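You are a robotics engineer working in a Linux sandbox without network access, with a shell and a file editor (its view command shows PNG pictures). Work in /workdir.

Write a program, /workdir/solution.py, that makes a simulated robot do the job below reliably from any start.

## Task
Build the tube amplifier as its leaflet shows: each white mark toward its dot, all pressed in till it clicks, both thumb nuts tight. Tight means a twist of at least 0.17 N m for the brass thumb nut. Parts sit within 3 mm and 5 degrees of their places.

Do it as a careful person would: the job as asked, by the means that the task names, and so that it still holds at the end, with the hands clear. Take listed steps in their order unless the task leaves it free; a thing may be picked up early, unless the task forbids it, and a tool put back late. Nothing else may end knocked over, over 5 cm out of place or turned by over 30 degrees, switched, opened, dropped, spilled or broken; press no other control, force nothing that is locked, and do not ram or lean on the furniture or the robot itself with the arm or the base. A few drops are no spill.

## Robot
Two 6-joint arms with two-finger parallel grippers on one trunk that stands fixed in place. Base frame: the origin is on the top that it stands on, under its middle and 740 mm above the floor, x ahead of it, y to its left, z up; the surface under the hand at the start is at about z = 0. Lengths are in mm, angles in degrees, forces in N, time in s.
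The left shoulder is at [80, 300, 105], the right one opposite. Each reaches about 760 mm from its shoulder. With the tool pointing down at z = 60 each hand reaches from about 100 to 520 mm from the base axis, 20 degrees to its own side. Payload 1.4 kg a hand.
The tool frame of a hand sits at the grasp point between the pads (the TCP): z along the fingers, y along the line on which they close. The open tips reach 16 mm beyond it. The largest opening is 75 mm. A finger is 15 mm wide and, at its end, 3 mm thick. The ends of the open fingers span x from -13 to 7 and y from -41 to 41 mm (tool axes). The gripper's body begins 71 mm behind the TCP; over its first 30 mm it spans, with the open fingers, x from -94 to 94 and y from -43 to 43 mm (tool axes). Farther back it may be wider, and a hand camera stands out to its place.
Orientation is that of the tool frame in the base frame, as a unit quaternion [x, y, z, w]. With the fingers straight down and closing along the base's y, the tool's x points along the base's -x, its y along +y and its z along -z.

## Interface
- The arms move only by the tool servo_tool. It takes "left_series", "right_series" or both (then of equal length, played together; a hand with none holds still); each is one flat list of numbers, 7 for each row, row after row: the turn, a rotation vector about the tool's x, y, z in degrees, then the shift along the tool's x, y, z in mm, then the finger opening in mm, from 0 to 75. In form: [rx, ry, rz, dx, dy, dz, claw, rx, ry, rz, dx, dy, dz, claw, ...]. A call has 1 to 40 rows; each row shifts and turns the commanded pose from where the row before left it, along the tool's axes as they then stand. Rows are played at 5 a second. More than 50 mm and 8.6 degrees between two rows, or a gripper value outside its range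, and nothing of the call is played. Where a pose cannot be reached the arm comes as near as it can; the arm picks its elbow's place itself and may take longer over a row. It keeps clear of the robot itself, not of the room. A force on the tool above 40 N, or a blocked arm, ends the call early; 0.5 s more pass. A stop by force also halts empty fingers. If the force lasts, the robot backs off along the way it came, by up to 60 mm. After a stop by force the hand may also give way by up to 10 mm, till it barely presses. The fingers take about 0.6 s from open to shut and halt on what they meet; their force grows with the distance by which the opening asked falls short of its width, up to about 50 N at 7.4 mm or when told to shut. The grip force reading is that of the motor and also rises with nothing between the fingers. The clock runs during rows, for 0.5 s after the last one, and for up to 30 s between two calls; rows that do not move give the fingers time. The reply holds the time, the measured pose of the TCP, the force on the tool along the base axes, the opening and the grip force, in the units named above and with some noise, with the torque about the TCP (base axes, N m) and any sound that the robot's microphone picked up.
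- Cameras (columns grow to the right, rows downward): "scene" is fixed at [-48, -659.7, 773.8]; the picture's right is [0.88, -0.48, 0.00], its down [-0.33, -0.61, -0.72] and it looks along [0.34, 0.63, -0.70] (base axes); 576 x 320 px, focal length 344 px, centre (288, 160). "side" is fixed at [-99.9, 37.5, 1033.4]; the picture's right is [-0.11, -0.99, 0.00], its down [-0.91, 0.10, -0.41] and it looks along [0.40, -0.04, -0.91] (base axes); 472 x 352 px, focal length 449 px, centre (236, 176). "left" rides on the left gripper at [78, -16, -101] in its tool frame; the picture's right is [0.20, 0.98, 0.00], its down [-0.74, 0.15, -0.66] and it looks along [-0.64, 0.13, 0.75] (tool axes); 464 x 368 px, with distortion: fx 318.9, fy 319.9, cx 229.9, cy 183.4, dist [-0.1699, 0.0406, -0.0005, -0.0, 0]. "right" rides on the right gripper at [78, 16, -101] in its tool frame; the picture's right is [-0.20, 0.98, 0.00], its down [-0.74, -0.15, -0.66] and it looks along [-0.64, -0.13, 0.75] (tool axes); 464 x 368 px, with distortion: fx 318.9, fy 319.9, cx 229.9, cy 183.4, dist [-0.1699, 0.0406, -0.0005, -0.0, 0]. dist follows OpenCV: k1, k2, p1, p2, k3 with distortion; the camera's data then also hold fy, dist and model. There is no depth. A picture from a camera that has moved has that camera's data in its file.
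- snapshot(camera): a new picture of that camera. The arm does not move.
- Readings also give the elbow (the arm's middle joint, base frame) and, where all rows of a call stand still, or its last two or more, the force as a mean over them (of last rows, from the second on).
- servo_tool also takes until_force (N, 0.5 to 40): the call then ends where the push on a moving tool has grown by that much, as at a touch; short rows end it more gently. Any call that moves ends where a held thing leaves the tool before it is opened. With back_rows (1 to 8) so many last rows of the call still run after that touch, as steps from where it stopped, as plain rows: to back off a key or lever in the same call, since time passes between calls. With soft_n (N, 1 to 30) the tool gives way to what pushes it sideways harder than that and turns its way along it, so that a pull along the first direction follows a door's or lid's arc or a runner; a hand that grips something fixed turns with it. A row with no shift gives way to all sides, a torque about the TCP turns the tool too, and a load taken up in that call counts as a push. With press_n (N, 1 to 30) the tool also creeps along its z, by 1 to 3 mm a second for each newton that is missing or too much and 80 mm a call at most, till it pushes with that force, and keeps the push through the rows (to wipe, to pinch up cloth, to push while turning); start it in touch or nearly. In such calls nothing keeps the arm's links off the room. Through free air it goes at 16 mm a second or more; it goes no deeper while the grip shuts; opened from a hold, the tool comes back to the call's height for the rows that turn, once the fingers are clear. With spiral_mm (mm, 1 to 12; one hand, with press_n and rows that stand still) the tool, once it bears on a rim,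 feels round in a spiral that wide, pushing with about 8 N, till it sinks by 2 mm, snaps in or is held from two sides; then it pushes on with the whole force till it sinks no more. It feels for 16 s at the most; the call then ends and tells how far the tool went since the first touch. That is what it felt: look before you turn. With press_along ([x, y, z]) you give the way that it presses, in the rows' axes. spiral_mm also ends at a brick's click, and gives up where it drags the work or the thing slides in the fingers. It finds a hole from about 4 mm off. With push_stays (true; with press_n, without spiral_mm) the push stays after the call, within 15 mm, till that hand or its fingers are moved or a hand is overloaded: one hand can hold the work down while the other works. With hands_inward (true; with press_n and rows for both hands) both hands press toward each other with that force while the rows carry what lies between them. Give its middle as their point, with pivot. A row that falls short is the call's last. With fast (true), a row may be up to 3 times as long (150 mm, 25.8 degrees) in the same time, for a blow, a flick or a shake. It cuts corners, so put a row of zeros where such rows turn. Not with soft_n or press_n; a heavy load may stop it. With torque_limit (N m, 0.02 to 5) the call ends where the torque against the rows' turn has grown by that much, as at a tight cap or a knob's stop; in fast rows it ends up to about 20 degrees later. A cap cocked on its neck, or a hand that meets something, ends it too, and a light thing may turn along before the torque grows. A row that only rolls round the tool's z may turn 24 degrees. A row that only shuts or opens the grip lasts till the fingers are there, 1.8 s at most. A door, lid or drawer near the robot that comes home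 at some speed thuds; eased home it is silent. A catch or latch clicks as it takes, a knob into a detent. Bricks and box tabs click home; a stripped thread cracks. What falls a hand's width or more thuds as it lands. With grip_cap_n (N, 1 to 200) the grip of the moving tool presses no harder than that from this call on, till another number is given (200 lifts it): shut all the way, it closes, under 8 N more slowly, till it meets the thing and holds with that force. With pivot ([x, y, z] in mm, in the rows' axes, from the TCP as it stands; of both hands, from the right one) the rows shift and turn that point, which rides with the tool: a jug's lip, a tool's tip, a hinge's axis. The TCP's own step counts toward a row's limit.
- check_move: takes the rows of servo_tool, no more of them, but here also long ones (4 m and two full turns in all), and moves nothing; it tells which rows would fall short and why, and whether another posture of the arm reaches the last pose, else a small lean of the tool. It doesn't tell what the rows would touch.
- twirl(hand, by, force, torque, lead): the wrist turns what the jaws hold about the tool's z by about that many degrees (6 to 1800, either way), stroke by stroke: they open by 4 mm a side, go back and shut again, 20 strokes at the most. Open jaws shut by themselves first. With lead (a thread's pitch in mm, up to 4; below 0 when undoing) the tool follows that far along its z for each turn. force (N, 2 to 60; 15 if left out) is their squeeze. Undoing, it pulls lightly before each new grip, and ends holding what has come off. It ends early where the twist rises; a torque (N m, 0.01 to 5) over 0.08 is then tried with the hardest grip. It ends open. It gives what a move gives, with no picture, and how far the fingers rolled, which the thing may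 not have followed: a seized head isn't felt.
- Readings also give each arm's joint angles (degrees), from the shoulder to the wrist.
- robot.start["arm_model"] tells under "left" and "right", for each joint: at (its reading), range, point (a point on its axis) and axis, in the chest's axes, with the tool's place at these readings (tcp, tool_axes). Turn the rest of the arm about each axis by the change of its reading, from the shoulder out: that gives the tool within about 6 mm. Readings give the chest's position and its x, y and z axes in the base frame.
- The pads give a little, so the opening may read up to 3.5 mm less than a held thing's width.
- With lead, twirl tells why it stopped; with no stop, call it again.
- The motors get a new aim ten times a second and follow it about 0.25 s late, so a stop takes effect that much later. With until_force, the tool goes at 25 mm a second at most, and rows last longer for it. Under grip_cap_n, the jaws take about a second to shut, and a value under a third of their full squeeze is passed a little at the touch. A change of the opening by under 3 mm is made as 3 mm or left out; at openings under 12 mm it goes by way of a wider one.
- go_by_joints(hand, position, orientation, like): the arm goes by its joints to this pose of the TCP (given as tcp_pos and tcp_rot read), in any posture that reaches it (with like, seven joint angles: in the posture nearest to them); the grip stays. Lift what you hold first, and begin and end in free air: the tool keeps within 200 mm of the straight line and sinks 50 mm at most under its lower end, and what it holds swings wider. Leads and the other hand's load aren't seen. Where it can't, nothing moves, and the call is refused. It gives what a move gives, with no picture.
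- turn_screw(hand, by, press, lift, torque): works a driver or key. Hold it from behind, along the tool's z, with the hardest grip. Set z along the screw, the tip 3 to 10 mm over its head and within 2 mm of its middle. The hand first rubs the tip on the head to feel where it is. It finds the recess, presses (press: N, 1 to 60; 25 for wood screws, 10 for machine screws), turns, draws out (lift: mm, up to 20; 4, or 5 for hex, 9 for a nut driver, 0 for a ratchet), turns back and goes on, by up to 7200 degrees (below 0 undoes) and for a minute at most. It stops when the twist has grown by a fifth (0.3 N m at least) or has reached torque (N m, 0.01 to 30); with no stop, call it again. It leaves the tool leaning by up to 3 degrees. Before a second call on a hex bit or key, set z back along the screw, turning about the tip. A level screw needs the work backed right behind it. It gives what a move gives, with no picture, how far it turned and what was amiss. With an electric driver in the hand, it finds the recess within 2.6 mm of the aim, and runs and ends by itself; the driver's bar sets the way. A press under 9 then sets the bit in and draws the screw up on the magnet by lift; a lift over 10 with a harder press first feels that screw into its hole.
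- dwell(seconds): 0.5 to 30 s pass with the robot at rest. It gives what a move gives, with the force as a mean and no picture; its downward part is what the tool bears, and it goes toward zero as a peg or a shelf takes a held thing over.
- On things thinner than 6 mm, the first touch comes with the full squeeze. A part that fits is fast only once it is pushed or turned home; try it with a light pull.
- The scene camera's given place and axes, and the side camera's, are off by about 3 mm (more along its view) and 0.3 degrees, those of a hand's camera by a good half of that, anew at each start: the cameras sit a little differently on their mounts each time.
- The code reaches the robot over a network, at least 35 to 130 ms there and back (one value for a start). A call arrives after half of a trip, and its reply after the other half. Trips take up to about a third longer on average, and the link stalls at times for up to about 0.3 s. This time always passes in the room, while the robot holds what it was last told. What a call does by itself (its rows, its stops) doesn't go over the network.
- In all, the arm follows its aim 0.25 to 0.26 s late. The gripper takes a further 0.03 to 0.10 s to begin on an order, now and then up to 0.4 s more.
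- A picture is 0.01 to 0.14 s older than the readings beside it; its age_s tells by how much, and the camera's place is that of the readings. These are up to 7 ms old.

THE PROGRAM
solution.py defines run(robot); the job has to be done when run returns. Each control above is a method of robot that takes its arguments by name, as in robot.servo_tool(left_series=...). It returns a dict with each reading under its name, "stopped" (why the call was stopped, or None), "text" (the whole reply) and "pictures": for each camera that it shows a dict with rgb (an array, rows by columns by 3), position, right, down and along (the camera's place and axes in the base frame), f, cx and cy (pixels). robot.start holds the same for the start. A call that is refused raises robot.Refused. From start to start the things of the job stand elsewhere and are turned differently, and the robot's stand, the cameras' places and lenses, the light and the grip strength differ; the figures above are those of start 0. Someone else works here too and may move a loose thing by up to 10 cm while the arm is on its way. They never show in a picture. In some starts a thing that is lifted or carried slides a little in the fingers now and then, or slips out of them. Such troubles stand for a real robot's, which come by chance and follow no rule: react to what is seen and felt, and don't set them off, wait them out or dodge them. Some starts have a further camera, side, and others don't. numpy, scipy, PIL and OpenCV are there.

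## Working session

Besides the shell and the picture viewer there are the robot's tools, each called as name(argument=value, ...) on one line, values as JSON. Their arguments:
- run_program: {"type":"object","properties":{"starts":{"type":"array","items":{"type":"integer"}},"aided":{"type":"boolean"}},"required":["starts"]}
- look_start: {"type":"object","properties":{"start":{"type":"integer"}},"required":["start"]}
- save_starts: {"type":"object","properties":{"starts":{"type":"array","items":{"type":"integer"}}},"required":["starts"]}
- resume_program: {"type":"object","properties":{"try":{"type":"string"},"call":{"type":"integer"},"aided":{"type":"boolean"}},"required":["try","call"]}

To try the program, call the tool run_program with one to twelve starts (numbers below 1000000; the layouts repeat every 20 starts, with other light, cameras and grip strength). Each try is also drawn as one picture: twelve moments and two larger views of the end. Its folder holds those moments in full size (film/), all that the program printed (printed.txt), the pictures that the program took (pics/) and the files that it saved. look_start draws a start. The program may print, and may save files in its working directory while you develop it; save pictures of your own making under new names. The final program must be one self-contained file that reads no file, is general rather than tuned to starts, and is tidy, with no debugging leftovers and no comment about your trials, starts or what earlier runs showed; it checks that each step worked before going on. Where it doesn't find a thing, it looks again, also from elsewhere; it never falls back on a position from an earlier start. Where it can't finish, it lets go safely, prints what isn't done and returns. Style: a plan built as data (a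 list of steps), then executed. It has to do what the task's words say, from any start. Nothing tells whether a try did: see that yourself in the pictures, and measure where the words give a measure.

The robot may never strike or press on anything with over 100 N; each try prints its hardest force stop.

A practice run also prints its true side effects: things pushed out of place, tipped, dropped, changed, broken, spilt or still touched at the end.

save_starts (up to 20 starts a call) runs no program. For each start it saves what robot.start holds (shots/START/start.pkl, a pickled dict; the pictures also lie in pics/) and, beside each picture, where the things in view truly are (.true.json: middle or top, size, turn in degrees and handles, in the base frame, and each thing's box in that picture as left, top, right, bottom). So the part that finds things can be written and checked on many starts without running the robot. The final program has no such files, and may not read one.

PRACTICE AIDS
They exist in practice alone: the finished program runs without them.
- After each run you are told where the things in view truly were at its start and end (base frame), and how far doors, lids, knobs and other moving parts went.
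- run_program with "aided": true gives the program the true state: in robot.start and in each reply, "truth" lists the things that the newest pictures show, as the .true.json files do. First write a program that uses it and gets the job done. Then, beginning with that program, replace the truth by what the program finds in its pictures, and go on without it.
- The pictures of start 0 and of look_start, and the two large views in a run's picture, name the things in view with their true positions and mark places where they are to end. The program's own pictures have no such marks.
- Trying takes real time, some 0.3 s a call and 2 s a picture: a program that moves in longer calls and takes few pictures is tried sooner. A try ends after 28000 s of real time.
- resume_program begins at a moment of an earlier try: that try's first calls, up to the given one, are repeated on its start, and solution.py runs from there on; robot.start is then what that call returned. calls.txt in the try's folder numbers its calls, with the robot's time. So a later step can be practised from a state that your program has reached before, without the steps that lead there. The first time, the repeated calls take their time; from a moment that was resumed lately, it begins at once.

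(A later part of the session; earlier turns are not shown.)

```bash
cd /workdir && cat src/f_space.py src/g_bench.py
```

```text
# ---------------------------------------------------------------- room to move

def grid(*spans, spacing=10.0):
    """The points of a box that is given by its spans."""
    ticks = [np.linspace(low, high, int(np.ceil((high - low) / spacing)) + 1) for low, high in spans]
    return np.stack(np.meshgrid(*ticks), -1).reshape(-1, len(spans))


@functools.lru_cache(maxsize=64)
def hand_points(arm, opening):
    """Points on the outside of a hand, in its tool frame."""
    points = [grid((-94, 7), (-50, 50), (-63, -63)), grid((-94, 7), (-43, 43), (-100, -100), spacing=20),
              grid((7, 64), (-25, 25), (-85, -85)), arm.lens[:3, 3] + grid(*[(-16, 16)] * 3)]
    for z in np.linspace(16, -62, 12):
        back = np.interp(z, [-62, 16], [-90, -3])
        thickness = np.interp(z, [-62, -40, -20, 0, 16], [35, 20, 12, 6, 3])
        points += [grid((back, 7), (y, y), (z, z), spacing=8)
                   for side in (-1, 1) for y in side * (opening / 2 + np.array([0, thickness]))]
    return np.vstack(points)


def block(pose, top, radius=0.0, half=(0.0, 0.0)):
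    """An upright obstacle: a rectangle, grown by a radius, from the floor to its top."""
    return (*pose[:2, 3], *pose[:2, 0], *half, radius, top)


def clearance(points, blocks):
    """How near the points come to the blocks; below zero within one."""
    x, y, cosine, sine, half_x, half_y, radius, top = np.array(blocks).T[:, :, None]
    x, y = points[:, 0] - x, points[:, 1] - y
    aside = np.hypot(np.maximum(np.abs(x * cosine + y * sine) - half_x, 0),
                     np.maximum(np.abs(y * cosine - x * sine) - half_y, 0)) - radius
    above = points[:, 2] - top
    outside = np.hypot(np.maximum(aside, 0), np.maximum(above, 0))
    return float(np.where(outside > 0, outside, np.minimum(np.maximum(aside, above), above / 4)).min())


def within_reach(arm, place, yaw, lean):
    """The pose with the least lean, from this one on, that the arm reaches well."""
    poses = (tool_pose(place, yaw, more) for more in np.arange(lean, 60, 3))
    return next((pose for pose in poses if arm.chain.reaches(pose, 5.0)), None)


def stations(arm, start, goal):
    """Poses by way of which a hand may get from start to goal."""
    found = []
    for pose, back, rise in itertools.product((start, goal), (0, 50, 110), (0, 35, 70, 110, 150)):
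        place = pose[:3, 3] + UP * rise - turn(UP * yaw_of(pose))[:, 0] * back
        if (back or rise) and place[2] < 275:
            found.append(within_reach(arm, place, yaw_of(pose), lean_of(pose)))
    for y, z in itertools.product(np.arange(-100, 301, 100) * arm.side, (170, 240)):
        place = np.array([250.0, y, z])
        found.append(within_reach(arm, place, bearing(place - arm.base) / 2, 12))
    return [pose for pose in found if pose is not None]


def route(arm, goal, points, blocks):
    """The poses of a short way to the goal on which the points keep clear of the blocks."""
    start = arm.pose
    least = min(4.0, *(clearance(carry(pose, points), blocks) - 1.5 for pose in (start, goal)))
    nodes = [start, goal] + stations(arm, start, goal)
    places = np.array([carry(node, [(0, 0, 0), (80, 0, -100)]).ravel() for node in nodes])
    costs = np.linalg.norm(places[:, None] - places, axis=2) + 15.0

    def hazard(first, second):
        total = 0.0
        for pose in between(first, second, 12.0, 5.0)[::-1]:
            carried = carry(pose, points)
            room = clearance(carried, blocks)
            far = np.linalg.norm(gap(start, pose)) > 25
            if room < least or far and not arm.chain.reaches(pose, 1.5):
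                return np.inf
            total += 0.5 * max(0.0, 25.0 - room) ** 2 + 0.5 * max(0.0, 75.0 - carried[:, 2].min())
        return total

    checked = set()
    while True:
        lengths, previous = dijkstra(costs, indices=0, return_predecessors=True)
        if not np.isfinite(lengths[1]):
            raise Trouble("the %s hand finds no free way" % arm.name)
        way = [1]
        while way[0]:
            way.insert(0, previous[way[0]])
        legs = [leg for leg in zip(way, way[1:]) if leg not in checked]
        if not legs:
            return [nodes[index] for index in way[1:]]
        for first, second in legs:
            costs[first, second] += hazard(nodes[first], nodes[second])
        checked.update(legs)


# ---------------------------------------------------------------- what is on the bench

# Places in the chassis' frame (y to the arm's own side), yaws and leans of calibrating looks.
CALIBRATING_LOOKS = [((-95, 20, 110), 0, 10), ((-55, 10, 105), -50, 14), ((-30, 20, 110), 20, 20),
                     ((-115, 100, 90), -30, 4), ((-125, 200, 130), -45, 10),
                     ((-60, 245, 110), -65, 18)]
# Places in the chassis' frame at which the arms look for parts.
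SURVEY_SPOTS = [(-30, 340), (-50, 260), (-140, 220), (-150, 40)]
# The heights on which a part that has been moved may stand.
LEVELS = (0.0, MAT_Z, RACK_Z)


class Bench:
    """The arms, and what is known of the chassis and the parts."""

    def __init__(self, robot):
        self.link = Link(robot)
        self.arms = {hand: Arm(self.link, hand) for hand in HANDS}
        self.chassis, self.parts = None, []
        self.missed = []

    def on_chassis(self, x, y, z=0.0):
        return self.chassis @ upright((x, y, z))

    def blocks(self, *ignored):
        """All that the hands have to keep clear of."""
        spot = self.on_chassis
        floor = max([MAT_Z] + [kind.stands + kind.height + 5 for kind in KINDS if self.lacking(kind)])
        blocks = [block(np.eye(4), floor, half=(2000, 2000)),
                  block(spot(-2, 0), DECK_Z + 4, half=(97, 173)),
                  block(spot(400, 0), 500, half=(210, 2000))]
        for places, radius, top in ((SOCKETS, SOCKET_R, SOCKET_Z), (COLLARS, COLLAR_R, COLLAR_Z),
                                    (SHAFTS, SHAFT_R, SHAFT_Z), (POSTS, POST_R, POST_Z),
                                    (POSTS, STUD_R, STUD_Z)):
            blocks += [block(spot(*place), DECK_Z + top, radius) for place in places]
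        held = [arm.part for arm in self.arms.values()]
        for part in self.parts:
            if part not in ignored and part not in held:
                blocks.append(block(part.pose, part.pillar[4], part.kind.radius))
        return blocks

    def pillars(self, *ignored):
        """All that may hide something."""
        held = [arm.part for arm in self.arms.values()]
        posts = [(*self.on_chassis(*post)[:2, 3], POST_R - 1, DECK_Z, DECK_Z + POST_Z) for post in POSTS]
        box = [(*self.on_chassis(x, y)[:2, 3], radius, 0, DECK_Z - 2) for x, y, radius in
               [(0, y, 92) for y in (-78, -26, 26, 78)] + [(x, y, 30) for x in (-64, 60) for y in (-140, 140)]]
        return posts + box + [part.pillar for part in self.parts if part not in ignored and part not in held]

    def travel(self, arm, goal, *ignored):
        """Takes a hand, with what it holds, to a pose by a free way."""
        points = hand_points(arm, max(arm.opening, arm.claw))
        if arm.part:
            points = np.vstack([points, carry(arm.hold, arm.part.kind.hull())])
        arm.move(*route(arm, goal, points, self.blocks(*ignored)), rest=1)

    def park(self, arm):
        self.travel(arm, within_reach(arm, arm.rest, 0, 12))

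    def outlook(self, arm, point, heading, distance):
        """A free pose from which the camera sees a point, from about this heading and distance."""
        blocks, points, choices = self.blocks(), hand_points(arm, arm.OPEN), []
        for aside, lean, further, lower in itertools.product(
                range(-90, 91, 15), range(0, 33, 8), (-30, 0, 30, 60, 100), (-8, 0, 7)):
            sight = turn([0, lower - 25, 0]) @ [0, 0.08 * arm.side, 1] * (distance + further)
            pose = tool_pose((0, 0, 0), heading + aside, lean)
            pose = shifted(pose, point - carry(pose, arm.lens[:3, 3] + sight))
            cost = abs(aside) + abs(further) / 2 + lean / 2 + 3 * abs(lower)
            choices.append((cost, len(choices), pose))
        for _, _, pose in sorted(choices):
            if arm.chain.reaches(pose, 4.0) and clearance(carry(pose, points), blocks) > 18:
                return pose
        raise Trouble("the %s hand finds no place to look from" % arm.name)

    def first_sight(self, arm):
        """Looks round from high up till the chassis shows."""
        for y, yaw in ((50, -10), (150, -25), (-40, 0), (220, 0), (100, 15)):
            arm.move(within_reach(arm, (245, arm.side * y, 220), arm.side * yaw, 12), rest=1)
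            view = arm.look()
            fit = find_chassis(view)
            if fit:
                return view, inverse(view.pose) @ fit.pose
        raise Trouble("the chassis is not to be seen")

    def calibrate(self):
        """Finds the chassis, and learns from it how each arm's readings err."""
        for arm in self.arms.values():
            risen = within_reach(arm, arm.pose[:3, 3] + (-25, 0, 50), 0, 8)
            arm.move(risen, within_reach(arm, arm.rest, 0, 12))
        sightings = []
        for arm in self.arms.values():
            sightings.append(self.first_sight(arm))
            for (x, y, z), yaw, lean in CALIBRATING_LOOKS:
                self.chassis = calibrate(self.arms, sightings)
                pose = within_reach(arm, self.on_chassis(x, arm.side * y, z)[:3, 3],
                                    yaw_of(self.chassis) + arm.side * yaw, lean)
                if pose is None:
                    continue
                self.travel(arm, pose)
                view = arm.look()
                fit = find_chassis(view) or track_chassis(view, self.chassis, 3.0)
                if fit:
                    sightings.append((view, inverse(view.pose) @ fit.pose))
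            self.park(arm)
        self.chassis = calibrate(self.arms, sightings)

    def loose(self, kind):
        return [part for part in self.parts if part.kind is kind and not part.fitted]

    def lacking(self, kind):
        return KIT[kind] - sum(part.kind is kind for part in self.parts)

    def is_free(self, part):
        """Whether a part could stand here, given all else that is known."""
        probe = part.place[None] + UP * 12
        return clearance(probe, self.blocks(part)[1:]) > 0.6 * part.kind.radius

    def take_stock(self, views, kind, levels, near=None):
        """Adds the parts of a kind that are lacking, as far as these views show them."""
        found = []
        for level in levels:
            seen = []
            for view in views:
                centre = view.at_height(view.centre * [1, 0.65], level) if near is None else near
                seen += filter(self.is_free, search(view, kind, np.r_[centre[:2], level],
                                                    240 if near is None else 130, self.pillars()))
            for part in apart(seen):
                merit = sum(other.merit - 0.45 for other in seen
                            if np.linalg.norm(other.place - part.place) < (7 if len(levels) == 1 else 4))
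                found.append(replace(part, merit=merit + 0.1 * (level == kind.stands) - 0.1))
        self.parts += [part for part in apart(found) if part.merit > 0.2][:self.lacking(kind)]

    def look_at(self, arm, point, aside=0.0):
        self.travel(arm, self.outlook(arm, point, yaw_of(self.chassis) + aside, 250))
        return arm.look()

    def arm_for(self, place):
        """The arm on a place's side, with the other one out of its way."""
        arm = self.arms["left" if carry(inverse(self.chassis), place)[1] > 0 else "right"]
        self.give_room(arm)
        return arm

    def give_room(self, arm):
        for other in self.arms.values():
            if other is not arm and np.linalg.norm(other.pose[:3, 3] - other.rest) > 30:
                self.park(other)

    def survey(self, aside=0.0):
        """Looks over the mat for all parts that are lacking."""
        views = []
        for arm in self.arms.values():
            self.give_room(arm)
            views += [self.look_at(arm, self.on_chassis(x, arm.side * y, -30)[:3, 3], arm.side * aside)
                      for x, y in SURVEY_SPOTS]
        for kind in filter(self.lacking, KINDS):
            self.take_stock(views, kind, {kind.stands, *LEVELS} if aside else [kind.stands])

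    def miss(self, part):
        """Notes that a part is not where it was."""
        self.parts.remove(part)
        self.missed.append(part)

    def gather(self):
        """Looks for what is lacking: round where it was last, then everywhere, from several sides."""
        while self.missed:
            part = self.missed.pop()
            arm, views = self.arm_for(part.place), []
            for shift, aside in (((0, 0), 25), ((-50, 0), -25), ((30, 60), 0), ((30, -60), 0)):
                views.append(self.look_at(arm, np.r_[part.place[:2] + shift, RACK_Z], aside))
                if len(views) > 1:
                    self.take_stock(views, part.kind, {part.kind.stands, *LEVELS}, part.place)
                if not self.lacking(part.kind):
                    break
        for aside in (0, -35, 30):
            if any(map(self.lacking, KINDS)):
                self.survey(aside)
```

```bash
cd /workdir && cat src/h_hands.py dev/slots.py dev/y2.py dev/hooks.py build.sh
```

```text
# ---------------------------------------------------------------- taking and fitting parts

# The point between the pads through which a held part's axis runs.
PAD = np.array([1.0, 0.0, 8.0])


# Shifts (toward the rear, to the left) and turns with which a part that does not go in is tried.
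TRIES = [(0, 0, 0), (0, 0, 0), (1.5, 0, 0), (-1.5, 0, 0), (0, 1.3, 2), (0, -1.3, -2), (3, 0, 2),
         (-3, 0, -2), (1.8, 1.5, -3), (-1.8, -1.5, 3), (1.8, -1.5, 0), (-1.8, 1.5, 0)]


@dataclass(frozen=True)
class Slot:
    """Where a part belongs, in the chassis' frame."""
    kind: Kind
    place: tuple
    seat: float                     # the height of the part when it is home
    rim: float                      # how much higher it stands when it is caught on the rim
    over: float = 0.0               # how much higher still it has to come in
    clicks: bool = True

    def __str__(self):
        side = "left" if self.place[1] > 0 else "right" if self.place[1] < 0 else "middle"
        return "%s %s" % (side, self.kind.name)


def grasp_of(kind, yaw, lean):
    """A hand's pose in the frame of the part that it holds."""
    return tool_pose(UP * kind.grip, yaw, lean) @ frame(-PAD)


def squared_up(kind, hold):
    """A part's pose in the hand once the pads have centred it."""
    axis = hold[:3, 2] * [1, 0, 1]
    rotation = turn(np.degrees(np.cross(hold[:3, 2], axis / np.linalg.norm(axis)))) @ hold[:3, :3]
    if kind.square:
        rotation = rotation @ turn(UP * ((bearing(rotation[1]) + 45) % 90 - 45))
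    middle = carry(hold, UP * kind.grip) * [1, 0, 1]
    return frame(middle - rotation[:, 2] * kind.grip, rotation)


def fit_held(view, kind, hold, pillars=()):
    """A held part as the picture has it, near the pose that it had in the hand."""
    pose, across = view.tool @ hold, view.tool[:3, 1]
    axes = np.array([np.cross(across, pose[:3, 2]), across, pose[:3, 2]])
    swing = np.radians(np.cross(np.eye(3), pose[:3, 2] * kind.grip)).T
    spread = np.array([1.2, 2.0, 1.2, 0.5, 1.2, 1.0 if kind.square else 3.0])
    whiten = np.block([[axes, axes @ swing], [np.zeros((3, 3)), axes]]) / spread[:, None]
    depth = np.r_[unit(pose[:3, 3] - view.eye), 0, 0, 0] / (0.025 * kind.height)
    return fit_part(view, kind.lifted, pose, np.vstack([whiten, depth]), pillars)


def slid_holds(view, kind, hold, count=5):
    """The likeliest poses in the hand of a part that has slid and swung between the pads."""
    shape = kind.lifted.body(carry(inverse(view.tool @ hold), view.eye), 4.0)
    slides = grid((-15, 15), (0, 0), (-15, 24), spacing=1.0)
    middle, found = frame(carry(hold, UP * kind.grip)), []
    unlikely = 0.02 * np.abs(slides @ hold[:3, :2]).sum(1) + 0.002 * np.abs(slides @ hold[:3, 2])
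    for swing in range(-30, 31, 3):
        swung = nudged(middle, np.array([0, 0, 0, 0, swing, 0])) @ inverse(middle) @ hold
        points, onward = (carry(view.tool, carry(swung, shape[:, :3] + step * shape[:, 3:]) + slides[:, None])
                          for step in (0, 0.5))
        doubts = unlikely + 0.003 * abs(swing)
        scores = matches(view, points, onward) - doubts
        best = scores.argmax()
        found.append((scores[best], shifted(swung, slides[best]), doubts[best]))
    return [entry[1:] for entry in sorted(found, key=lambda entry: -entry[0])[:count]]


class Hands(Bench):
    """Takes parts and fits them."""

    def ease(self, arm, kind, pose, rise, blocks):
        """How awkward it is to hold a part from this pose, and to come and go from above."""
        if not (arm.chain.reaches(shifted(pose, UP * rise), 2.5) and arm.chain.reaches(pose, 4.0)):
            return np.inf
        points = carry(pose, hand_points(arm, kind.width + 16))
        room = clearance(points, blocks[1:])
        return np.inf if room < 3 else 0.25 * max(0.0, 12.0 - room) ** 2

    def strain(self, arm, pose, point):
        """How far the wrist is wound by pressing down at a point."""
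        joints = arm.chain.joints_for(pose)
        wound = arm.chain.wound(joints, point - pose[:3, 3], -35.0 * UP)
        return np.linalg.norm(wound[3:]) if arm.chain.margin(joints + wound) > 1 else np.inf

    def choose_grasp(self, arm, part, home, rise):
        """The cost, the grasp and the part's pose at home for the easiest way to bring it there."""
        kind, blocks = part.kind, self.blocks(part, *self.beneath(home))
        start = upright(part.place, yaw_of(part.pose if kind.marked else self.chassis))
        yaws = (-90, 0, 90) if kind.square else range(-90, 91, 10)
        best = (np.inf, None, None)
        for lean in range(6, 43, 4):
            takes, gives = [], []
            for yaw in yaws:
                grasp, aside = grasp_of(kind, yaw, lean), (yaw / 40) ** 2 + bool(kind.stripe) * (yaw / 30) ** 4
                takes.append(self.ease(arm, kind, start @ grasp, 35, blocks) + aside / 2)
                gives.append(self.ease(arm, kind, home @ grasp, rise, blocks) + aside / 2)
                if np.isfinite(gives[-1]):
                    gives[-1] += self.strain(arm, home @ grasp, home[:3, 3])
            for (i, take), (j, give) in itertools.product(enumerate(takes), enumerate(gives)):
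                if (i == j or not kind.marked) and take + give < best[0]:
                    best = (take + give, inverse(part.pose) @ start @ grasp_of(kind, yaws[i], lean),
                            home @ upright((0, 0, 0), yaws[j] - yaws[i]) @ inverse(start) @ upright(part.place, yaw_of(part.pose)))
        return best

    def beneath(self, pose):
        return [part for part in self.parts if np.linalg.norm((part.place - pose[:3, 3])[:2]) < 5]

    def sight_part(self, arm, part, reach):
        """Brings a standing part's pose up to date, if it shows within reach of its place."""
        view, pillars = arm.look(), self.pillars(part)
        for seen in search(view, part.kind, part.place, reach, pillars, 4):
            seen.fitted = part.fitted
            if not seen.turned:
                seen.pose = seen.pose @ upright((0, 0, 0), yaw_of(part.pose) - yaw_of(seen.pose))
            part.pose, part.turned, part.merit = seen.pose, seen.turned or part.turned, seen.merit
            return True
        return False

    def pick(self, arm, part, grasp):
        """Takes a standing part and lifts it clear."""
        kind = part.kind
        arm.claw = min(arm.OPEN, kind.width + 24)

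        def over(rise, back=0.0):
            pose = upright(part.place, yaw_of(part.pose)) @ grasp @ frame((0, -arm.middle, 0))
            place = pose[:3, 3] + UP * rise - turn(UP * yaw_of(pose))[:, 0] * back
            return within_reach(arm, place, yaw_of(pose), lean_of(pose)) if back else frame(place, pose[:3, :3])

        planned = part.pose
        self.travel(arm, next(pose for pose in (over(kind.height - kind.grip + 25, back) for back in (30, 15, 0)) if pose is not None))
        for rise, reach in ((20, 15), (0, 6)):
            if not self.sight_part(arm, part, reach):
                self.miss(part)
                raise Trouble("the %s is not where it was" % kind.name)
            say('  seen', round(part.merit, 2), gap(planned, part.pose))
            arm.move(over(rise), step=10, rest=1)
        arm.settle(over(0), 1.2, 3)
        arm.fingers(0, 4)
        if abs(arm.opening - kind.width) > 3:
            raise Trouble("the fingers missed the %s" % kind.name)
        arm.part, arm.hold = part, squared_up(kind, inverse(arm.pose) @ part.pose)
        arm.taken, arm.merit = shifted(arm.hold, [0, arm.middle, 0]), 1.0
        arm.nudge(UP * (kind.spigot + 22), step=6)
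        self.sight_held(arm, arm.look())
        arm.middle += 0.6 * (carry(arm.hold, UP * kind.grip)[1] - arm.middle)

    def sight_held(self, arm, view):
        """Brings the pose of the part in the hand up to date."""
        kind = arm.part.kind
        if abs(arm.opening - kind.width) > 3:
            raise Trouble("the %s is lost" % kind.name)
        seen = fit_held(view, kind, arm.taken)
        if seen.merit < 0.7:
            bar = seen.merit + 0.15
            for hold, doubt in slid_holds(view, kind, arm.taken):
                other = fit_held(view, kind, hold)
                if other.merit - doubt > bar:
                    seen, bar = other, other.merit - doubt
                    say('  SLID', gap(arm.taken, inverse(view.tool) @ other.pose))
                    arm.taken = inverse(view.tool) @ other.pose
        say('  held', view.n, round(seen.merit, 2), gap(arm.taken, inverse(view.tool) @ seen.pose))
        if seen.merit > 0.5:
            arm.hold = inverse(view.tool) @ seen.pose

    def sight_chassis(self, view, otherwise=np.eye(4)):
        """How the chassis appears displaced in this view."""
        covered = [socket for socket in SOCKETS + COLLARS if self.beneath(self.on_chassis(*socket))]
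        held = [Part(arm.part.kind, view.tool @ arm.hold).pillar for arm in self.arms.values() if arm.part]
        fit = track_chassis(view, self.chassis, 1.0, self.pillars() + held, covered)
        say('  chassis', view.n, fit and (fit.count, round(fit.support, 2), gap(self.chassis, fit.pose)))
        return fit.pose @ inverse(self.chassis) if fit else otherwise

    def insert(self, arm, slot, home):
        """Steers the held part into its slot, till it rests there. Tells where its home truly is."""
        def hand_at(rise):
            return shifted(target, UP * rise) @ inverse(arm.hold)

        seen, target, start = np.eye(4), home, slot.rim + slot.over
        approach = hand_at(start + 22)
        self.travel(arm, approach if arm.chain.reaches(approach) else hand_at(start + 10))
        for x, y, yaw in TRIES:
            for rise, within in ((start + 7, 2.5), (start + 4, 1.0)):
                view = arm.look()
                self.sight_held(arm, view)
                seen = self.sight_chassis(view, seen)
                target = nudged(seen @ home, np.array([x, y, 0, 0, 0, yaw]))
                arm.settle(hand_at(rise), within)
            self.lower(arm, target)
            if self.press(arm, target, (6, 10)) < 6.5:
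                return target
            arm.look()
            start = slot.rim
            arm.move(hand_at(start + 6), step=5)
        raise Trouble("the %s does not go in" % slot)

    def lower(self, arm, home):
        """Lets the held part down in small steps, keeping it over its home, till it bears."""
        asked = rise = gap(home, arm.pose @ arm.hold)[2]
        while rise - asked < 4.0 and asked > -1.0:
            miss = gap(arm.pose, shifted(home, UP * rise) @ inverse(arm.hold))
            arm.nudge(0.6 * miss - [0, 0, 2.5, 0, 0, 0], step=2.0)
            asked, rise = asked - 2.5, gap(home, arm.pose @ arm.hold)[2]
            say('  down', round(asked, 1), gap(home, arm.pose @ arm.hold), arm.read('contact_force'))
        arm.nudge(UP * max(0.0, rise - asked - 1.0))

    def press(self, arm, home, forces):
        """Presses straight down, ever harder till a click. Tells how far above home the part is."""
        rest, lever = arm.aim, home[:3, 3] - arm.pose[:3, 3]
        last, rise = 0, gap(home, arm.pose @ arm.hold)[2]
        for force in forces:
            if self.link.heard("snap") or rise < -9:
                break
            arm.play([arm.chain.loaded(rest, lever, -UP * push) for push in np.arange(last + 2, force + 1, 2)], 1)
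            sunk = rise - gap(home, arm.pose @ arm.hold)[2]
            rest, last, rise = shifted(rest, -UP * sunk), force, rise - sunk
            say('  press', force, gap(home, arm.pose @ arm.hold), arm.read('contact_force'), self.link.sounds)
        rest = shifted(rest, UP * 0.08 * last)
        arm.play([arm.chain.loaded(rest, lever, -UP * push) for push in np.linspace(last, 0, 5)[1:]])
        return rise

    def let_go(self, arm, pose):
        """Leaves the held part at a pose and draws back."""
        part = arm.part
        arm.fingers(part.kind.width + 14, 3)
        part.pose, arm.part, arm.hold = pose, None, None
        rise = part.kind.height - part.kind.grip + 20
        up = within_reach(arm, arm.pose[:3, 3] + UP * rise, yaw_of(arm.pose), lean_of(arm.pose))
        arm.move(shifted(arm.pose, UP * 10) if up is None else up, step=8, rest=1)

    def is_home(self, arm, part):
        """Whether the part shows where it belongs."""
        view = arm.look()
        home = self.sight_chassis(view) @ part.pose
        seen = fit_part(view, part.kind, home, [1, 1, 2, 1, 1, 3], self.pillars(part))
        miss = gap(home, seen.pose)
        say('  home', view.n, round(seen.merit, 2), seen.turned, miss)
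        return seen.merit > 0.5 and np.linalg.norm(miss[:3]) < 3

    def fit(self, slot):
        home = self.on_chassis(*slot.place, slot.seat)
        part = min(self.loose(slot.kind), key=lambda part: np.linalg.norm(part.place - home[:3, 3]))
        arm = self.arm_for(part.place)
        cost, grasp, goal = self.choose_grasp(arm, part, home, slot.rim + slot.over + 12)
        if not np.isfinite(cost):
            raise Trouble("there is no way to hold the %s" % slot)
        say(slot, arm.name, round(cost, 1), 'yaw', round(yaw_of(part.pose @ grasp)), round(yaw_of(goal @ grasp)), 'lean', round(lean_of(grasp)))
        self.pick(arm, part, grasp)
        save_state(self, 'picked')
        self.link.sounds.clear()
        seat = self.insert(arm, slot, goal)
        arm.look()
        self.press(arm, seat, (14, 18, 22, 26, 30, 34, 38) if slot.clicks else (14, 20))
        say('RESULT', slot, self.link.sounds)
        arm.look()
        self.let_go(arm, goal)
        part.fitted = True
        self.is_home(arm, part)


SLOTS = ([Slot(TRANSFORMER, SOCKETS[i], SOCKET_Z, 14.4) for i in (0, 3)] + [Slot(CAPACITOR, SOCKETS[i], SOCKET_Z, 14.4) for i in (2, 1)]
  + [Slot(POWER_TUBE, SOCKETS[4], SOCKET_Z, 14.4), Slot(RECTIFIER, SOCKETS[5], SOCKET_Z, 14.4), Slot(POWER_TUBE, SOCKETS[6], SOCKET_Z, 14.4)]
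  + [Slot(SMALL_TUBE, COLLARS[i], 0, 12.1, 5) for i in (2, 0, 1)] + [Slot(SHIELD, COLLARS[i], FLANGE_Z, 12.1, 36, False) for i in (0, 1, 2)]
  + [Slot(KNOB, SHAFTS[i], 3, 12.3) for i in (1, 0)])
def run(robot):
    b = Hands(robot); first = 0
    if robot.start['t'] > 0:
        run_, call, first = map(int, open('/workdir/dev/resume.txt').read().split()); load_state(b, run_, call)
    else:
        b.calibrate(); say(b.chassis[:3, 3], yaw_of(b.chassis), *[a.chain.errors for a in b.arms.values()])
    for i, slot in list(enumerate(SLOTS))[first:]:
        for attempt in range(3):
            try:
                b.gather(); save_state(b, i); b.fit(slot); break
            except Trouble as e:
                say('TROUBLE', e)
                for a in b.arms.values():
                    if a.part or a.opening < 5:
                        a.look(); robot.snapshot(camera='scene'); a.nudge(UP * 30); a.look(); return
    for a in b.arms.values(): b.park(a)
    save_state(b, 15)


# ---- development only
import pickle as _pickle, sys as _sys, time as _time, os as _os
np.set_printoptions(suppress=True, linewidth=220, precision=1)
_LOG = []; _JOINTS = []
_OUT = [None]; _R = [None]
def say(*a):
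    if _OUT[0] is None: _OUT[0] = open('out.txt', 'w')
    print('[%d]' % _R[0].n, *a, file=_OUT[0], flush=True)
class _Robot:
    def __init__(s, r): s.r = r; s.start = r.start; s.Refused = r.Refused; s.n = 0; s.truth = r.start.get('truth'); s.calls = open('io.txt', 'w')
    def __getattr__(s, name):
        f = getattr(s.r, name)
        def call(**k):
            try: r = f(**k)
            except s.Refused as e: print('REFUSED', name, e, file=s.calls, flush=True); raise
            s.n += 1
            if r.get('truth'): s.truth = r['truth']
            hs = [h for h in HANDS if h + '_series' in k or k.get('hand') == h]
            extra = [l for l in r['text'].split('\n') if not l.startswith(('left_', 'right_', 'chest', 't:', 'taken', 'left joints', 'right joints'))]
            for h in hs if name != 'check_move' else []:
                print(s.n, r['t'], name[:5], h, len(k.get(h + '_series', [])) // 7, {a: (np.round(np.array(b, float), 2).tolist()) for a, b in k.items() if 'series' not in a and a != 'hand'}, r[h + '_tcp_pos'], 'F', r[h + '_contact_force'], 'M', r[h + '_wrist_torque'], 'g', r[h + '_opening'], r[h + '_finger_force'], *extra, file=s.calls, flush=True)
            if not hs or name == 'check_move': print(s.n, name, k.get('camera', ''), *extra, file=s.calls, flush=True)
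            return r
        return call
_look = Arm.look
def _look2(s):
    v = _look(s); v.n = _R[0].n
    b = _B[0]
    _LOG.append(dict(n=v.n, hand=v.hand, joints=v.joints, opening=v.opening, reading=v.reading, mount=v.mount, pose=v.pose.copy(), rgb=cv2.imencode('.png', v.rgb)[1], truth=_R[0].truth, notes=dict(chassis=b and b.chassis, hold=s.hold, held=s.part and s.part.kind.name, parts=b and [(p.kind.name, p.pose.copy(), p.fitted) for p in b.parts], where=_sys._getframe(1).f_code.co_name + '<' + _sys._getframe(2).f_code.co_name)))
    v.log = _LOG[-1]['notes']
    return v
Arm.look = _look2
_play = Link.play
def _play2(s, aims, rest=0, **o):
    try: _play(s, aims, rest, **o)
    finally:
        for a, poses in aims.items():
            _JOINTS.append((_R[0].n, a.name, [p.copy() for p in poses], a.aim.copy(), a.joints, a.reading, a.part and a.part.kind.name, _sys._getframe(3).f_code.co_name))
Link.play = _play2
_B = [None]; _init = Bench.__init__
def _init2(s, r): _B[0] = s; _init(s, r)
Bench.__init__ = _init2
def _state(b):
    ix = lambda p: p and b.parts.index(p)
    return dict(bench={k: v for k, v in vars(b).items() if k not in ('link', 'arms', 'parts', 'missed')}, parts=[dict(vars(p), kind=p.kind.name) for p in b.parts],
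                arms={h: dict(aim=a.aim, claw=a.claw, lens=a.lens, hold=a.hold, more=dict(taken=a.taken, middle=a.middle), part=ix(a.part), errors=a.chain.errors) for h, a in b.arms.items()})
def save_state(b, tag=''):
    _os.makedirs('state', exist_ok=True); _pickle.dump(_state(b), open('state/%d.pkl' % _R[0].n, 'wb')); say('== state', tag)
def load_state(b, run, call):
    import glob
    S = _pickle.load(open(glob.glob('/workdir/runs/%03d_*/state/%d.pkl' % (run, call))[0], 'rb')); _R[0].n = call
    K = {k.name: k for k in globals().values() if isinstance(k, Kind)}
    vars(b).update(S['bench']); b.parts = [Part(**{k: v for k, v in dict(p, kind=K[p['kind']]).items() if k in Part.__dataclass_fields__}) for p in S['parts']]
    for h, a in b.arms.items():
        d = S['arms'][h]; vars(a).update(d.get('more', {})); a.aim, a.claw, a.lens, a.hold, a.chain.errors = d['aim'], d['claw'], d['lens'], d['hold'], d['errors']; a.part = None if d['part'] is None else b.parts[d['part']]
_run = run
def run(robot):
    t0 = _time.time(); r = _R[0] = _Robot(robot)
    if 'left' not in r.start.get('pictures', {}) or 'right' not in r.start['pictures']:
        r.start = dict(r.start, pictures=_pickle.load(open('/workdir/shots/8/start.pkl', 'rb'))['pictures'])
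    try: _run(r)
    finally:
        _pickle.dump(_LOG, open('log.pkl', 'wb')); _pickle.dump(_JOINTS, open('joints.pkl', 'wb')); _pickle.dump(robot.start.get('truth'), open('truth0.pkl', 'wb')); say('real', round(_time.time() - t0), 'cpu', round(_time.process_time()))
#!/bin/bash
# build.sh [files after src/[a-y]*.py]; "final" = no hooks
cd /workdir
if [ "$1" = final ]; then cat src/[a-z]_*.py > solution.py; else cat src/[a-y]_*.py "${@:-src/z_run.py}" dev/hooks.py > solution.py; fi
cat src/[a-y]_*.py > dev/lib.py; python3 -m py_compile solution.py
```

```bash
cd /workdir && cat dev/dv.py dev/sub.py p; cat dev/resume.txt; ls runs; ls runs/022_start2 runs/022_start2/state
```

```text
import pickle, glob, sys, time
from lib import *
import lib; lib.say=lambda *a:None
np.set_printoptions(suppress=True,linewidth=220,precision=2)
PIC=dict(f=318.9,fy=319.9,cx=229.9,cy=183.4,dist=[-0.1699,0.0406,-0.0005,0,0],right=[1,0,0],down=[0,1,0],along=[0,0,1],position=[0,0,0])
def rundir(n): return sorted(glob.glob('/workdir/runs/%03d_start%s'%(n if isinstance(n,tuple) else (int(n),'*'))))[0]
def pk(n,f): return pickle.load(open(rundir(n)+'/'+f+'.pkl','rb'))
def mkview(l):
    v=View(dict(PIC,rgb=l['rgb'] if l['rgb'].ndim==3 else cv2.imdecode(l['rgb'],1)))
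    for k in('n','hand','joints','opening','reading','mount','pose','truth','notes'): setattr(v,k,l[k])
    return v
def load(n): return {l['n']:mkview(l) for l in pickle.load(open(rundir(n)+'/log.pkl','rb'))}
def big(v,s=2): return cv2.resize(np.ascontiguousarray(v.rgb[::-1,::-1,::-1]),None,fx=s,fy=s,interpolation=cv2.INTER_CUBIC)
def dots(im,px,col=(0,255,255),r=1):
    s=im.shape[1]/464
    for u in px: cv2.circle(im,(int(((463.5-u[0])*s-.5)*16),int(((367.5-u[1])*s-.5)*16)),int(16*r),col,-1,cv2.LINE_AA,4)
    return im
def label(im,t): cv2.putText(im,str(t),(3,14),0,.5,(0,255,255),1); return im
def sheet(ims,cols,out='/workdir/v/a.png'):
    H=max(i.shape[0] for i in ims); W=max(i.shape[1] for i in ims)
    ims=[cv2.copyMakeBorder(i,0,H-i.shape[0],0,W-i.shape[1],0) for i in ims]
    while len(ims)%cols: ims.append(ims[0]*0)
    cv2.imwrite(out,np.vstack([np.hstack(ims[r:r+cols]) for r in range(0,len(ims),cols)]))
class FakeRobot:
    Refused=KeyError
    def __init__(s,n=0): s.start=pickle.load(open(f'/workdir/shots/{n}/start.pkl','rb'))
def shape_fit(items, outline, p0, free=None, reaches=(4,3,2,1.5,1.5), pose_spread=None, prior=None, verbose=True):
    """items: list of [view, pose, group]; outline(p, eye) -> Nx6 in thing frame; p0 dict. pose_spread: 6 sigmas per group (None = fixed)."""
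    from scipy.optimize import least_squares
    p=dict(p0); free=list(free or p0); groups=sorted({it[2] for it in items}) if pose_spread is not None else []
    x=np.r_[[p[k] for k in free],np.zeros(6*len(groups))]; x0=x.copy()
    def unpack(x): return dict(p,**dict(zip(free,x))),{g:x[len(free)+6*i:len(free)+6*i+6] for i,g in enumerate(groups)}
    def shape(q,d,it):
        P=nudged(it[1],d[it[2]]) if groups else it[1]
        s=outline(q,carry(inverse(P),it[0].eye)); return carry(P,s[:,:3]),s[:,3:]@P[:3,:3].T
    for reach in reaches:
        q,d=unpack(x); obs=[]
        for it in items:
            v=it[0]; pts,tan=shape(q,d,it); seen=v.shows(v.pixels(pts))
            if len(it)>3: seen&=~hidden(v.eye,pts,it[3])
            f,nrm,st=v.edges(pts,tan,reach); obs.append((f,nrm,np.clip(st-.3,0,1)*seen,pts))
        def res(x,raw=False):
            q,d=unpack(x); out=[]
            for it,(f,nrm,w,p0_) in zip(items,obs):
                pts=shape(q,d,it)[0]
                if len(pts)!=len(f): pts=p0_
                m=((it[0].pixels(pts)-f)*nrm).sum(1); c=.25*reach; out.append(m if raw else np.sign(m)*c*np.sqrt(np.log1p((m/c)**2)*w))
            if raw: return out
            pr=[(x[i]-x0[i])/(prior or {}).get(k,5) for i,k in enumerate(free)]
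            return np.concatenate(out+[np.array(pr)*.3]+[d[g]/pose_spread*.3 for g in groups])
        r=least_squares(res,x,x_scale='jac',max_nfev=12); x=r.x
    q,d=unpack(x); raw=res(x,True); good=[(abs(m)<1)&(o[2]>.2) for m,o in zip(raw,obs)]
    cov=np.linalg.pinv(r.jac.T@r.jac)*.09
    if verbose: print({k:(round(float(q[k]),2),round(float(np.sqrt(cov[i,i])),2)) for i,k in enumerate(free)},'rms %.2f'%np.sqrt(np.mean(np.concatenate([m[g] for m,g in zip(raw,good)])**2)),'good %.2f'%(sum(g.sum() for g in good)/sum(len(g) for g in good)))
    return q,d,[shape(q,d,it)[0] for it in items],good
def crop(v,pts,good=None,size=300,pad=1.25,txt=None):
    px=v.pixels(pts); c=(px.min(0)+px.max(0))/2; h=max(12,(px.max(0)-px.min(0)).max()*pad/2); s=size/2/h
    M=np.array([[-s,0,size/2+s*c[0]],[0,-s,size/2+s*c[1]]]); im=cv2.warpAffine(np.ascontiguousarray(v.rgb[...,::-1]),M,(size,size),flags=cv2.INTER_CUBIC)
    for i,u in enumerate(px@M[:,:2].T+M[:,2]):
        if good is not False: cv2.circle(im,(int(u[0]*16),int(u[1]*16)),20,(0,255,0) if good is None or good[i] else (255,0,255),-1,cv2.LINE_AA,4)
    return label(im,v.n if txt is None else txt)
def N(c,r,n,mid=0,half=180):
    t=np.radians(mid+half*(2*(np.arange(n)+.5)/n-1)); x,y=np.cos(t),np.sin(t); return np.c_[c[0]+r*x,c[1]+r*y,c[2]+0*t,-y,x,0*t]
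def NR(e,c,r,n,half=80): return N(c,r,n,bearing(e[:2]-np.array(c[:2])),half)
def FR(e,c,r,n,half=80): return N(c,r,n,bearing(e[:2]-np.array(c[:2]))+180,half)
def L(a,b,n):
    a,b=np.array(a,float),np.array(b,float); return np.c_[a+(b-a)*((np.arange(n)+.5)/n)[:,None],np.tile((b-a)/np.linalg.norm(b-a),(n,1))]
def FL(e,c,r,lo,hi,n):
    c=np.array(c[:2],float); t=e[:2]-c; h=np.degrees(np.arccos(min(1,r/np.linalg.norm(t)))); S=[np.r_[c,0]+turn(UP*(bearing(t)+s*h))[:,0]*r for s in(-1,1)]
    return np.vstack([L(s+UP*lo,s+UP*hi,n) for s in S])
def chassis_views(run,ns=None,covered=()):
    V=load(run); C=pickle.load(open(rundir(run)+'/cal.pkl','rb'))[0]; out=[]
    for n,v in V.items():
        if ns and n not in ns: continue
        f=find_chassis(v) if n<28 else fit_outline(v,C,lambda e:chassis_outline(e,covered),[2,2,1.5,.4,.4,.5],(8,5,3,2),(),(DOTS,white_dots(v)))
        if f and f.count>50: out.append([v,f.pose,n])
    return out
NOM={TRANSFORMER:[(420,348,17),(420,-333,22)],CAPACITOR:[(420,273,3),(420,-408,8)],POWER_TUBE:[(420,198,-11),(420,-258,-6)],RECTIFIER:[(345,-258,27)],SMALL_TUBE:[(345,198,0),(345,273,0),(345,-333,0)],SHIELD:[(265,273,0),(265,198,0),(265,-333,0)],KNOB:[(265,348,-25),(265,-408,-20)],NUT:[(265,-258,0),(205,-258,0)]}
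def nominal(C): return [Part(k,C@upright([x-357,y+30,k.stands[0]-61],w)) for k,l in NOM.items() for x,y,w in l]
def survey(st,run=19):
    V=load((run,st)); B=Bench(FakeRobot(st)); C,E=pk((run,st),'cal2'); B.chassis=C
    for h,a in B.arms.items(): a.chain.errors=E[h]
    for v in V.values(): B.arms[v.hand].place(v)
    return B,V
KN={k.name:k for k in KINDS}
def held_view(v,size=420,pad=1.5,draw=True):
    k=KN[v.notes['held']]; f=fit_held(v,k,v.notes['hold']); return crop(v,carry(f.pose,k.outline(carry(inverse(f.pose),v.eye))[:,:3]),None if draw else False,size,pad)
def bench_at(v,st=2,_c={}):
    if st not in _c: _c[st]=Hands(FakeRobot(st))
    B=_c[st]; B.chassis=v.notes['chassis']; B.parts=[Part(KN[k],p,fitted=f) for k,p,f in v.notes['parts'] if k in KN]
    for a in B.arms.values(): a.part=a.hold=None
    return B
def rel(v,slots):
    """held part and chassis from one picture -> offset of the part from its nearest slot"""
    B=bench_at(v); k=KN[v.notes['held']]; a=B.arms[v.hand]; a.part=Part(k,np.eye(4)); a.hold=v.notes['hold']
    f=fit_held(v,k,a.hold); S=B.sight_chassis(v); C=S@B.chassis
    s=min((s for s in slots if s.kind is k),key=lambda s:np.linalg.norm(carry(C,[*s.place,0])[:2]-f.place[:2]))
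    return s,gap(upright([*s.place,s.seat]),inverse(C)@f.pose),gap(upright([*s.place,s.seat]),inverse(C)@v.tool@a.hold),f.merit,gap(B.chassis,C)
def inhand(v):
    return mkview(dict(n=v.n,hand=v.hand,joints=v.joints,opening=v.opening,reading=v.reading,mount=v.mount,pose=v.mount.copy(),truth=None,notes=v.notes,rgb=v.rgb))
def seen_chassis(v):
    B=bench_at(v)
    if v.notes['held'] in KN: a=B.arms[v.hand]; a.part=Part(KN[v.notes['held']],np.eye(4)); a.hold=v.notes['hold']
    return B,B.sight_chassis(v)@B.chassis

def seated(kind,z,VV,SLOTS,cap=30,far=330):
    I=[]
    for v in VV:
        B=bench_at(v); C=None
        for s in SLOTS:
            if s.kind is not kind: continue
            P=B.chassis@upright([*s.place,z]); ps=[q for q in B.beneath(P) if q.fitted and q.kind is kind]
            if not ps: continue
            pil=B.pillars(ps[0])+([Part(KN[v.notes['held']],v.tool@v.notes['hold']).pillar] if v.notes['held'] else [])
            pts=carry(P,np.vstack([N((0,0,z_),kind.radius*.8,8) for z_ in(5,kind.height/2,kind.height)])[:,:3])
            if (v.shows(v.pixels(pts))&~hidden(v.eye,pts,pil)).mean()>.7 and np.linalg.norm(v.eye-P[:3,3])<far and abs(wrap(bearing(carry(inverse(P),v.eye))-180))<55:
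                B,C=seen_chassis(v)
                if not np.allclose(C,B.chassis): I.append([v,C@upright([*s.place,z]),s.place,pil])
    return I[::max(1,len(I)//cap)]
def zoom(v,c,h=45,size=360,gain=1):
    u=v.pixels(c); s=size/2/h; M=np.array([[-s,0,size/2+s*u[0]],[0,-s,size/2+s*u[1]]]); im=cv2.warpAffine(np.ascontiguousarray(v.rgb[...,::-1]),M,(size,size),flags=cv2.INTER_CUBIC)
    return label((255*(im/255.)**(1/gain)).astype(np.uint8),v.n)
def sub(f,a,b):
    f='/workdir/'+f; s=open(f).read(); assert s.count(a)>=1,(f,a); open(f,'w').write(s.replace(a,b))
def cut(f,a,b,new):
    f='/workdir/'+f; s=open(f).read(); i=s.index(a); j=s.index(b,i) if b else len(s); open(f,'w').write(s[:i]+new+s[j:])
#!/bin/bash
# run python from stdin with dev helpers
cd /workdir/dev; PYTHONPATH=$PYTHONPATH:/workdir/dev python3 -c "from dv import *; from sub import *; exec(sys.stdin.read())"
22 512 13
002_start10
003_start0
004_start8
005_start8
006_start8
007_start8
008_start3
009_start8
010_start8
011_start8
012_start8
013_start8
014_start8
015_start8
016_start8
017_start8
018_start3
019_start1
019_start14
019_start2
019_start3
019_start5
019_start9
020_start2
021_start2
022_start2
runs/022_start2:
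calls.txt
film
film.png
io.txt
joints.pkl
log.pkl
out.txt
pics
printed.txt
solution.py
state
truth0.pkl

runs/022_start2/state:
286.pkl
295.pkl
315.pkl
325.pkl
362.pkl
373.pkl
396.pkl
405.pkl
427.pkl
436.pkl
459.pkl
471.pkl
512.pkl
523.pkl
547.pkl
```

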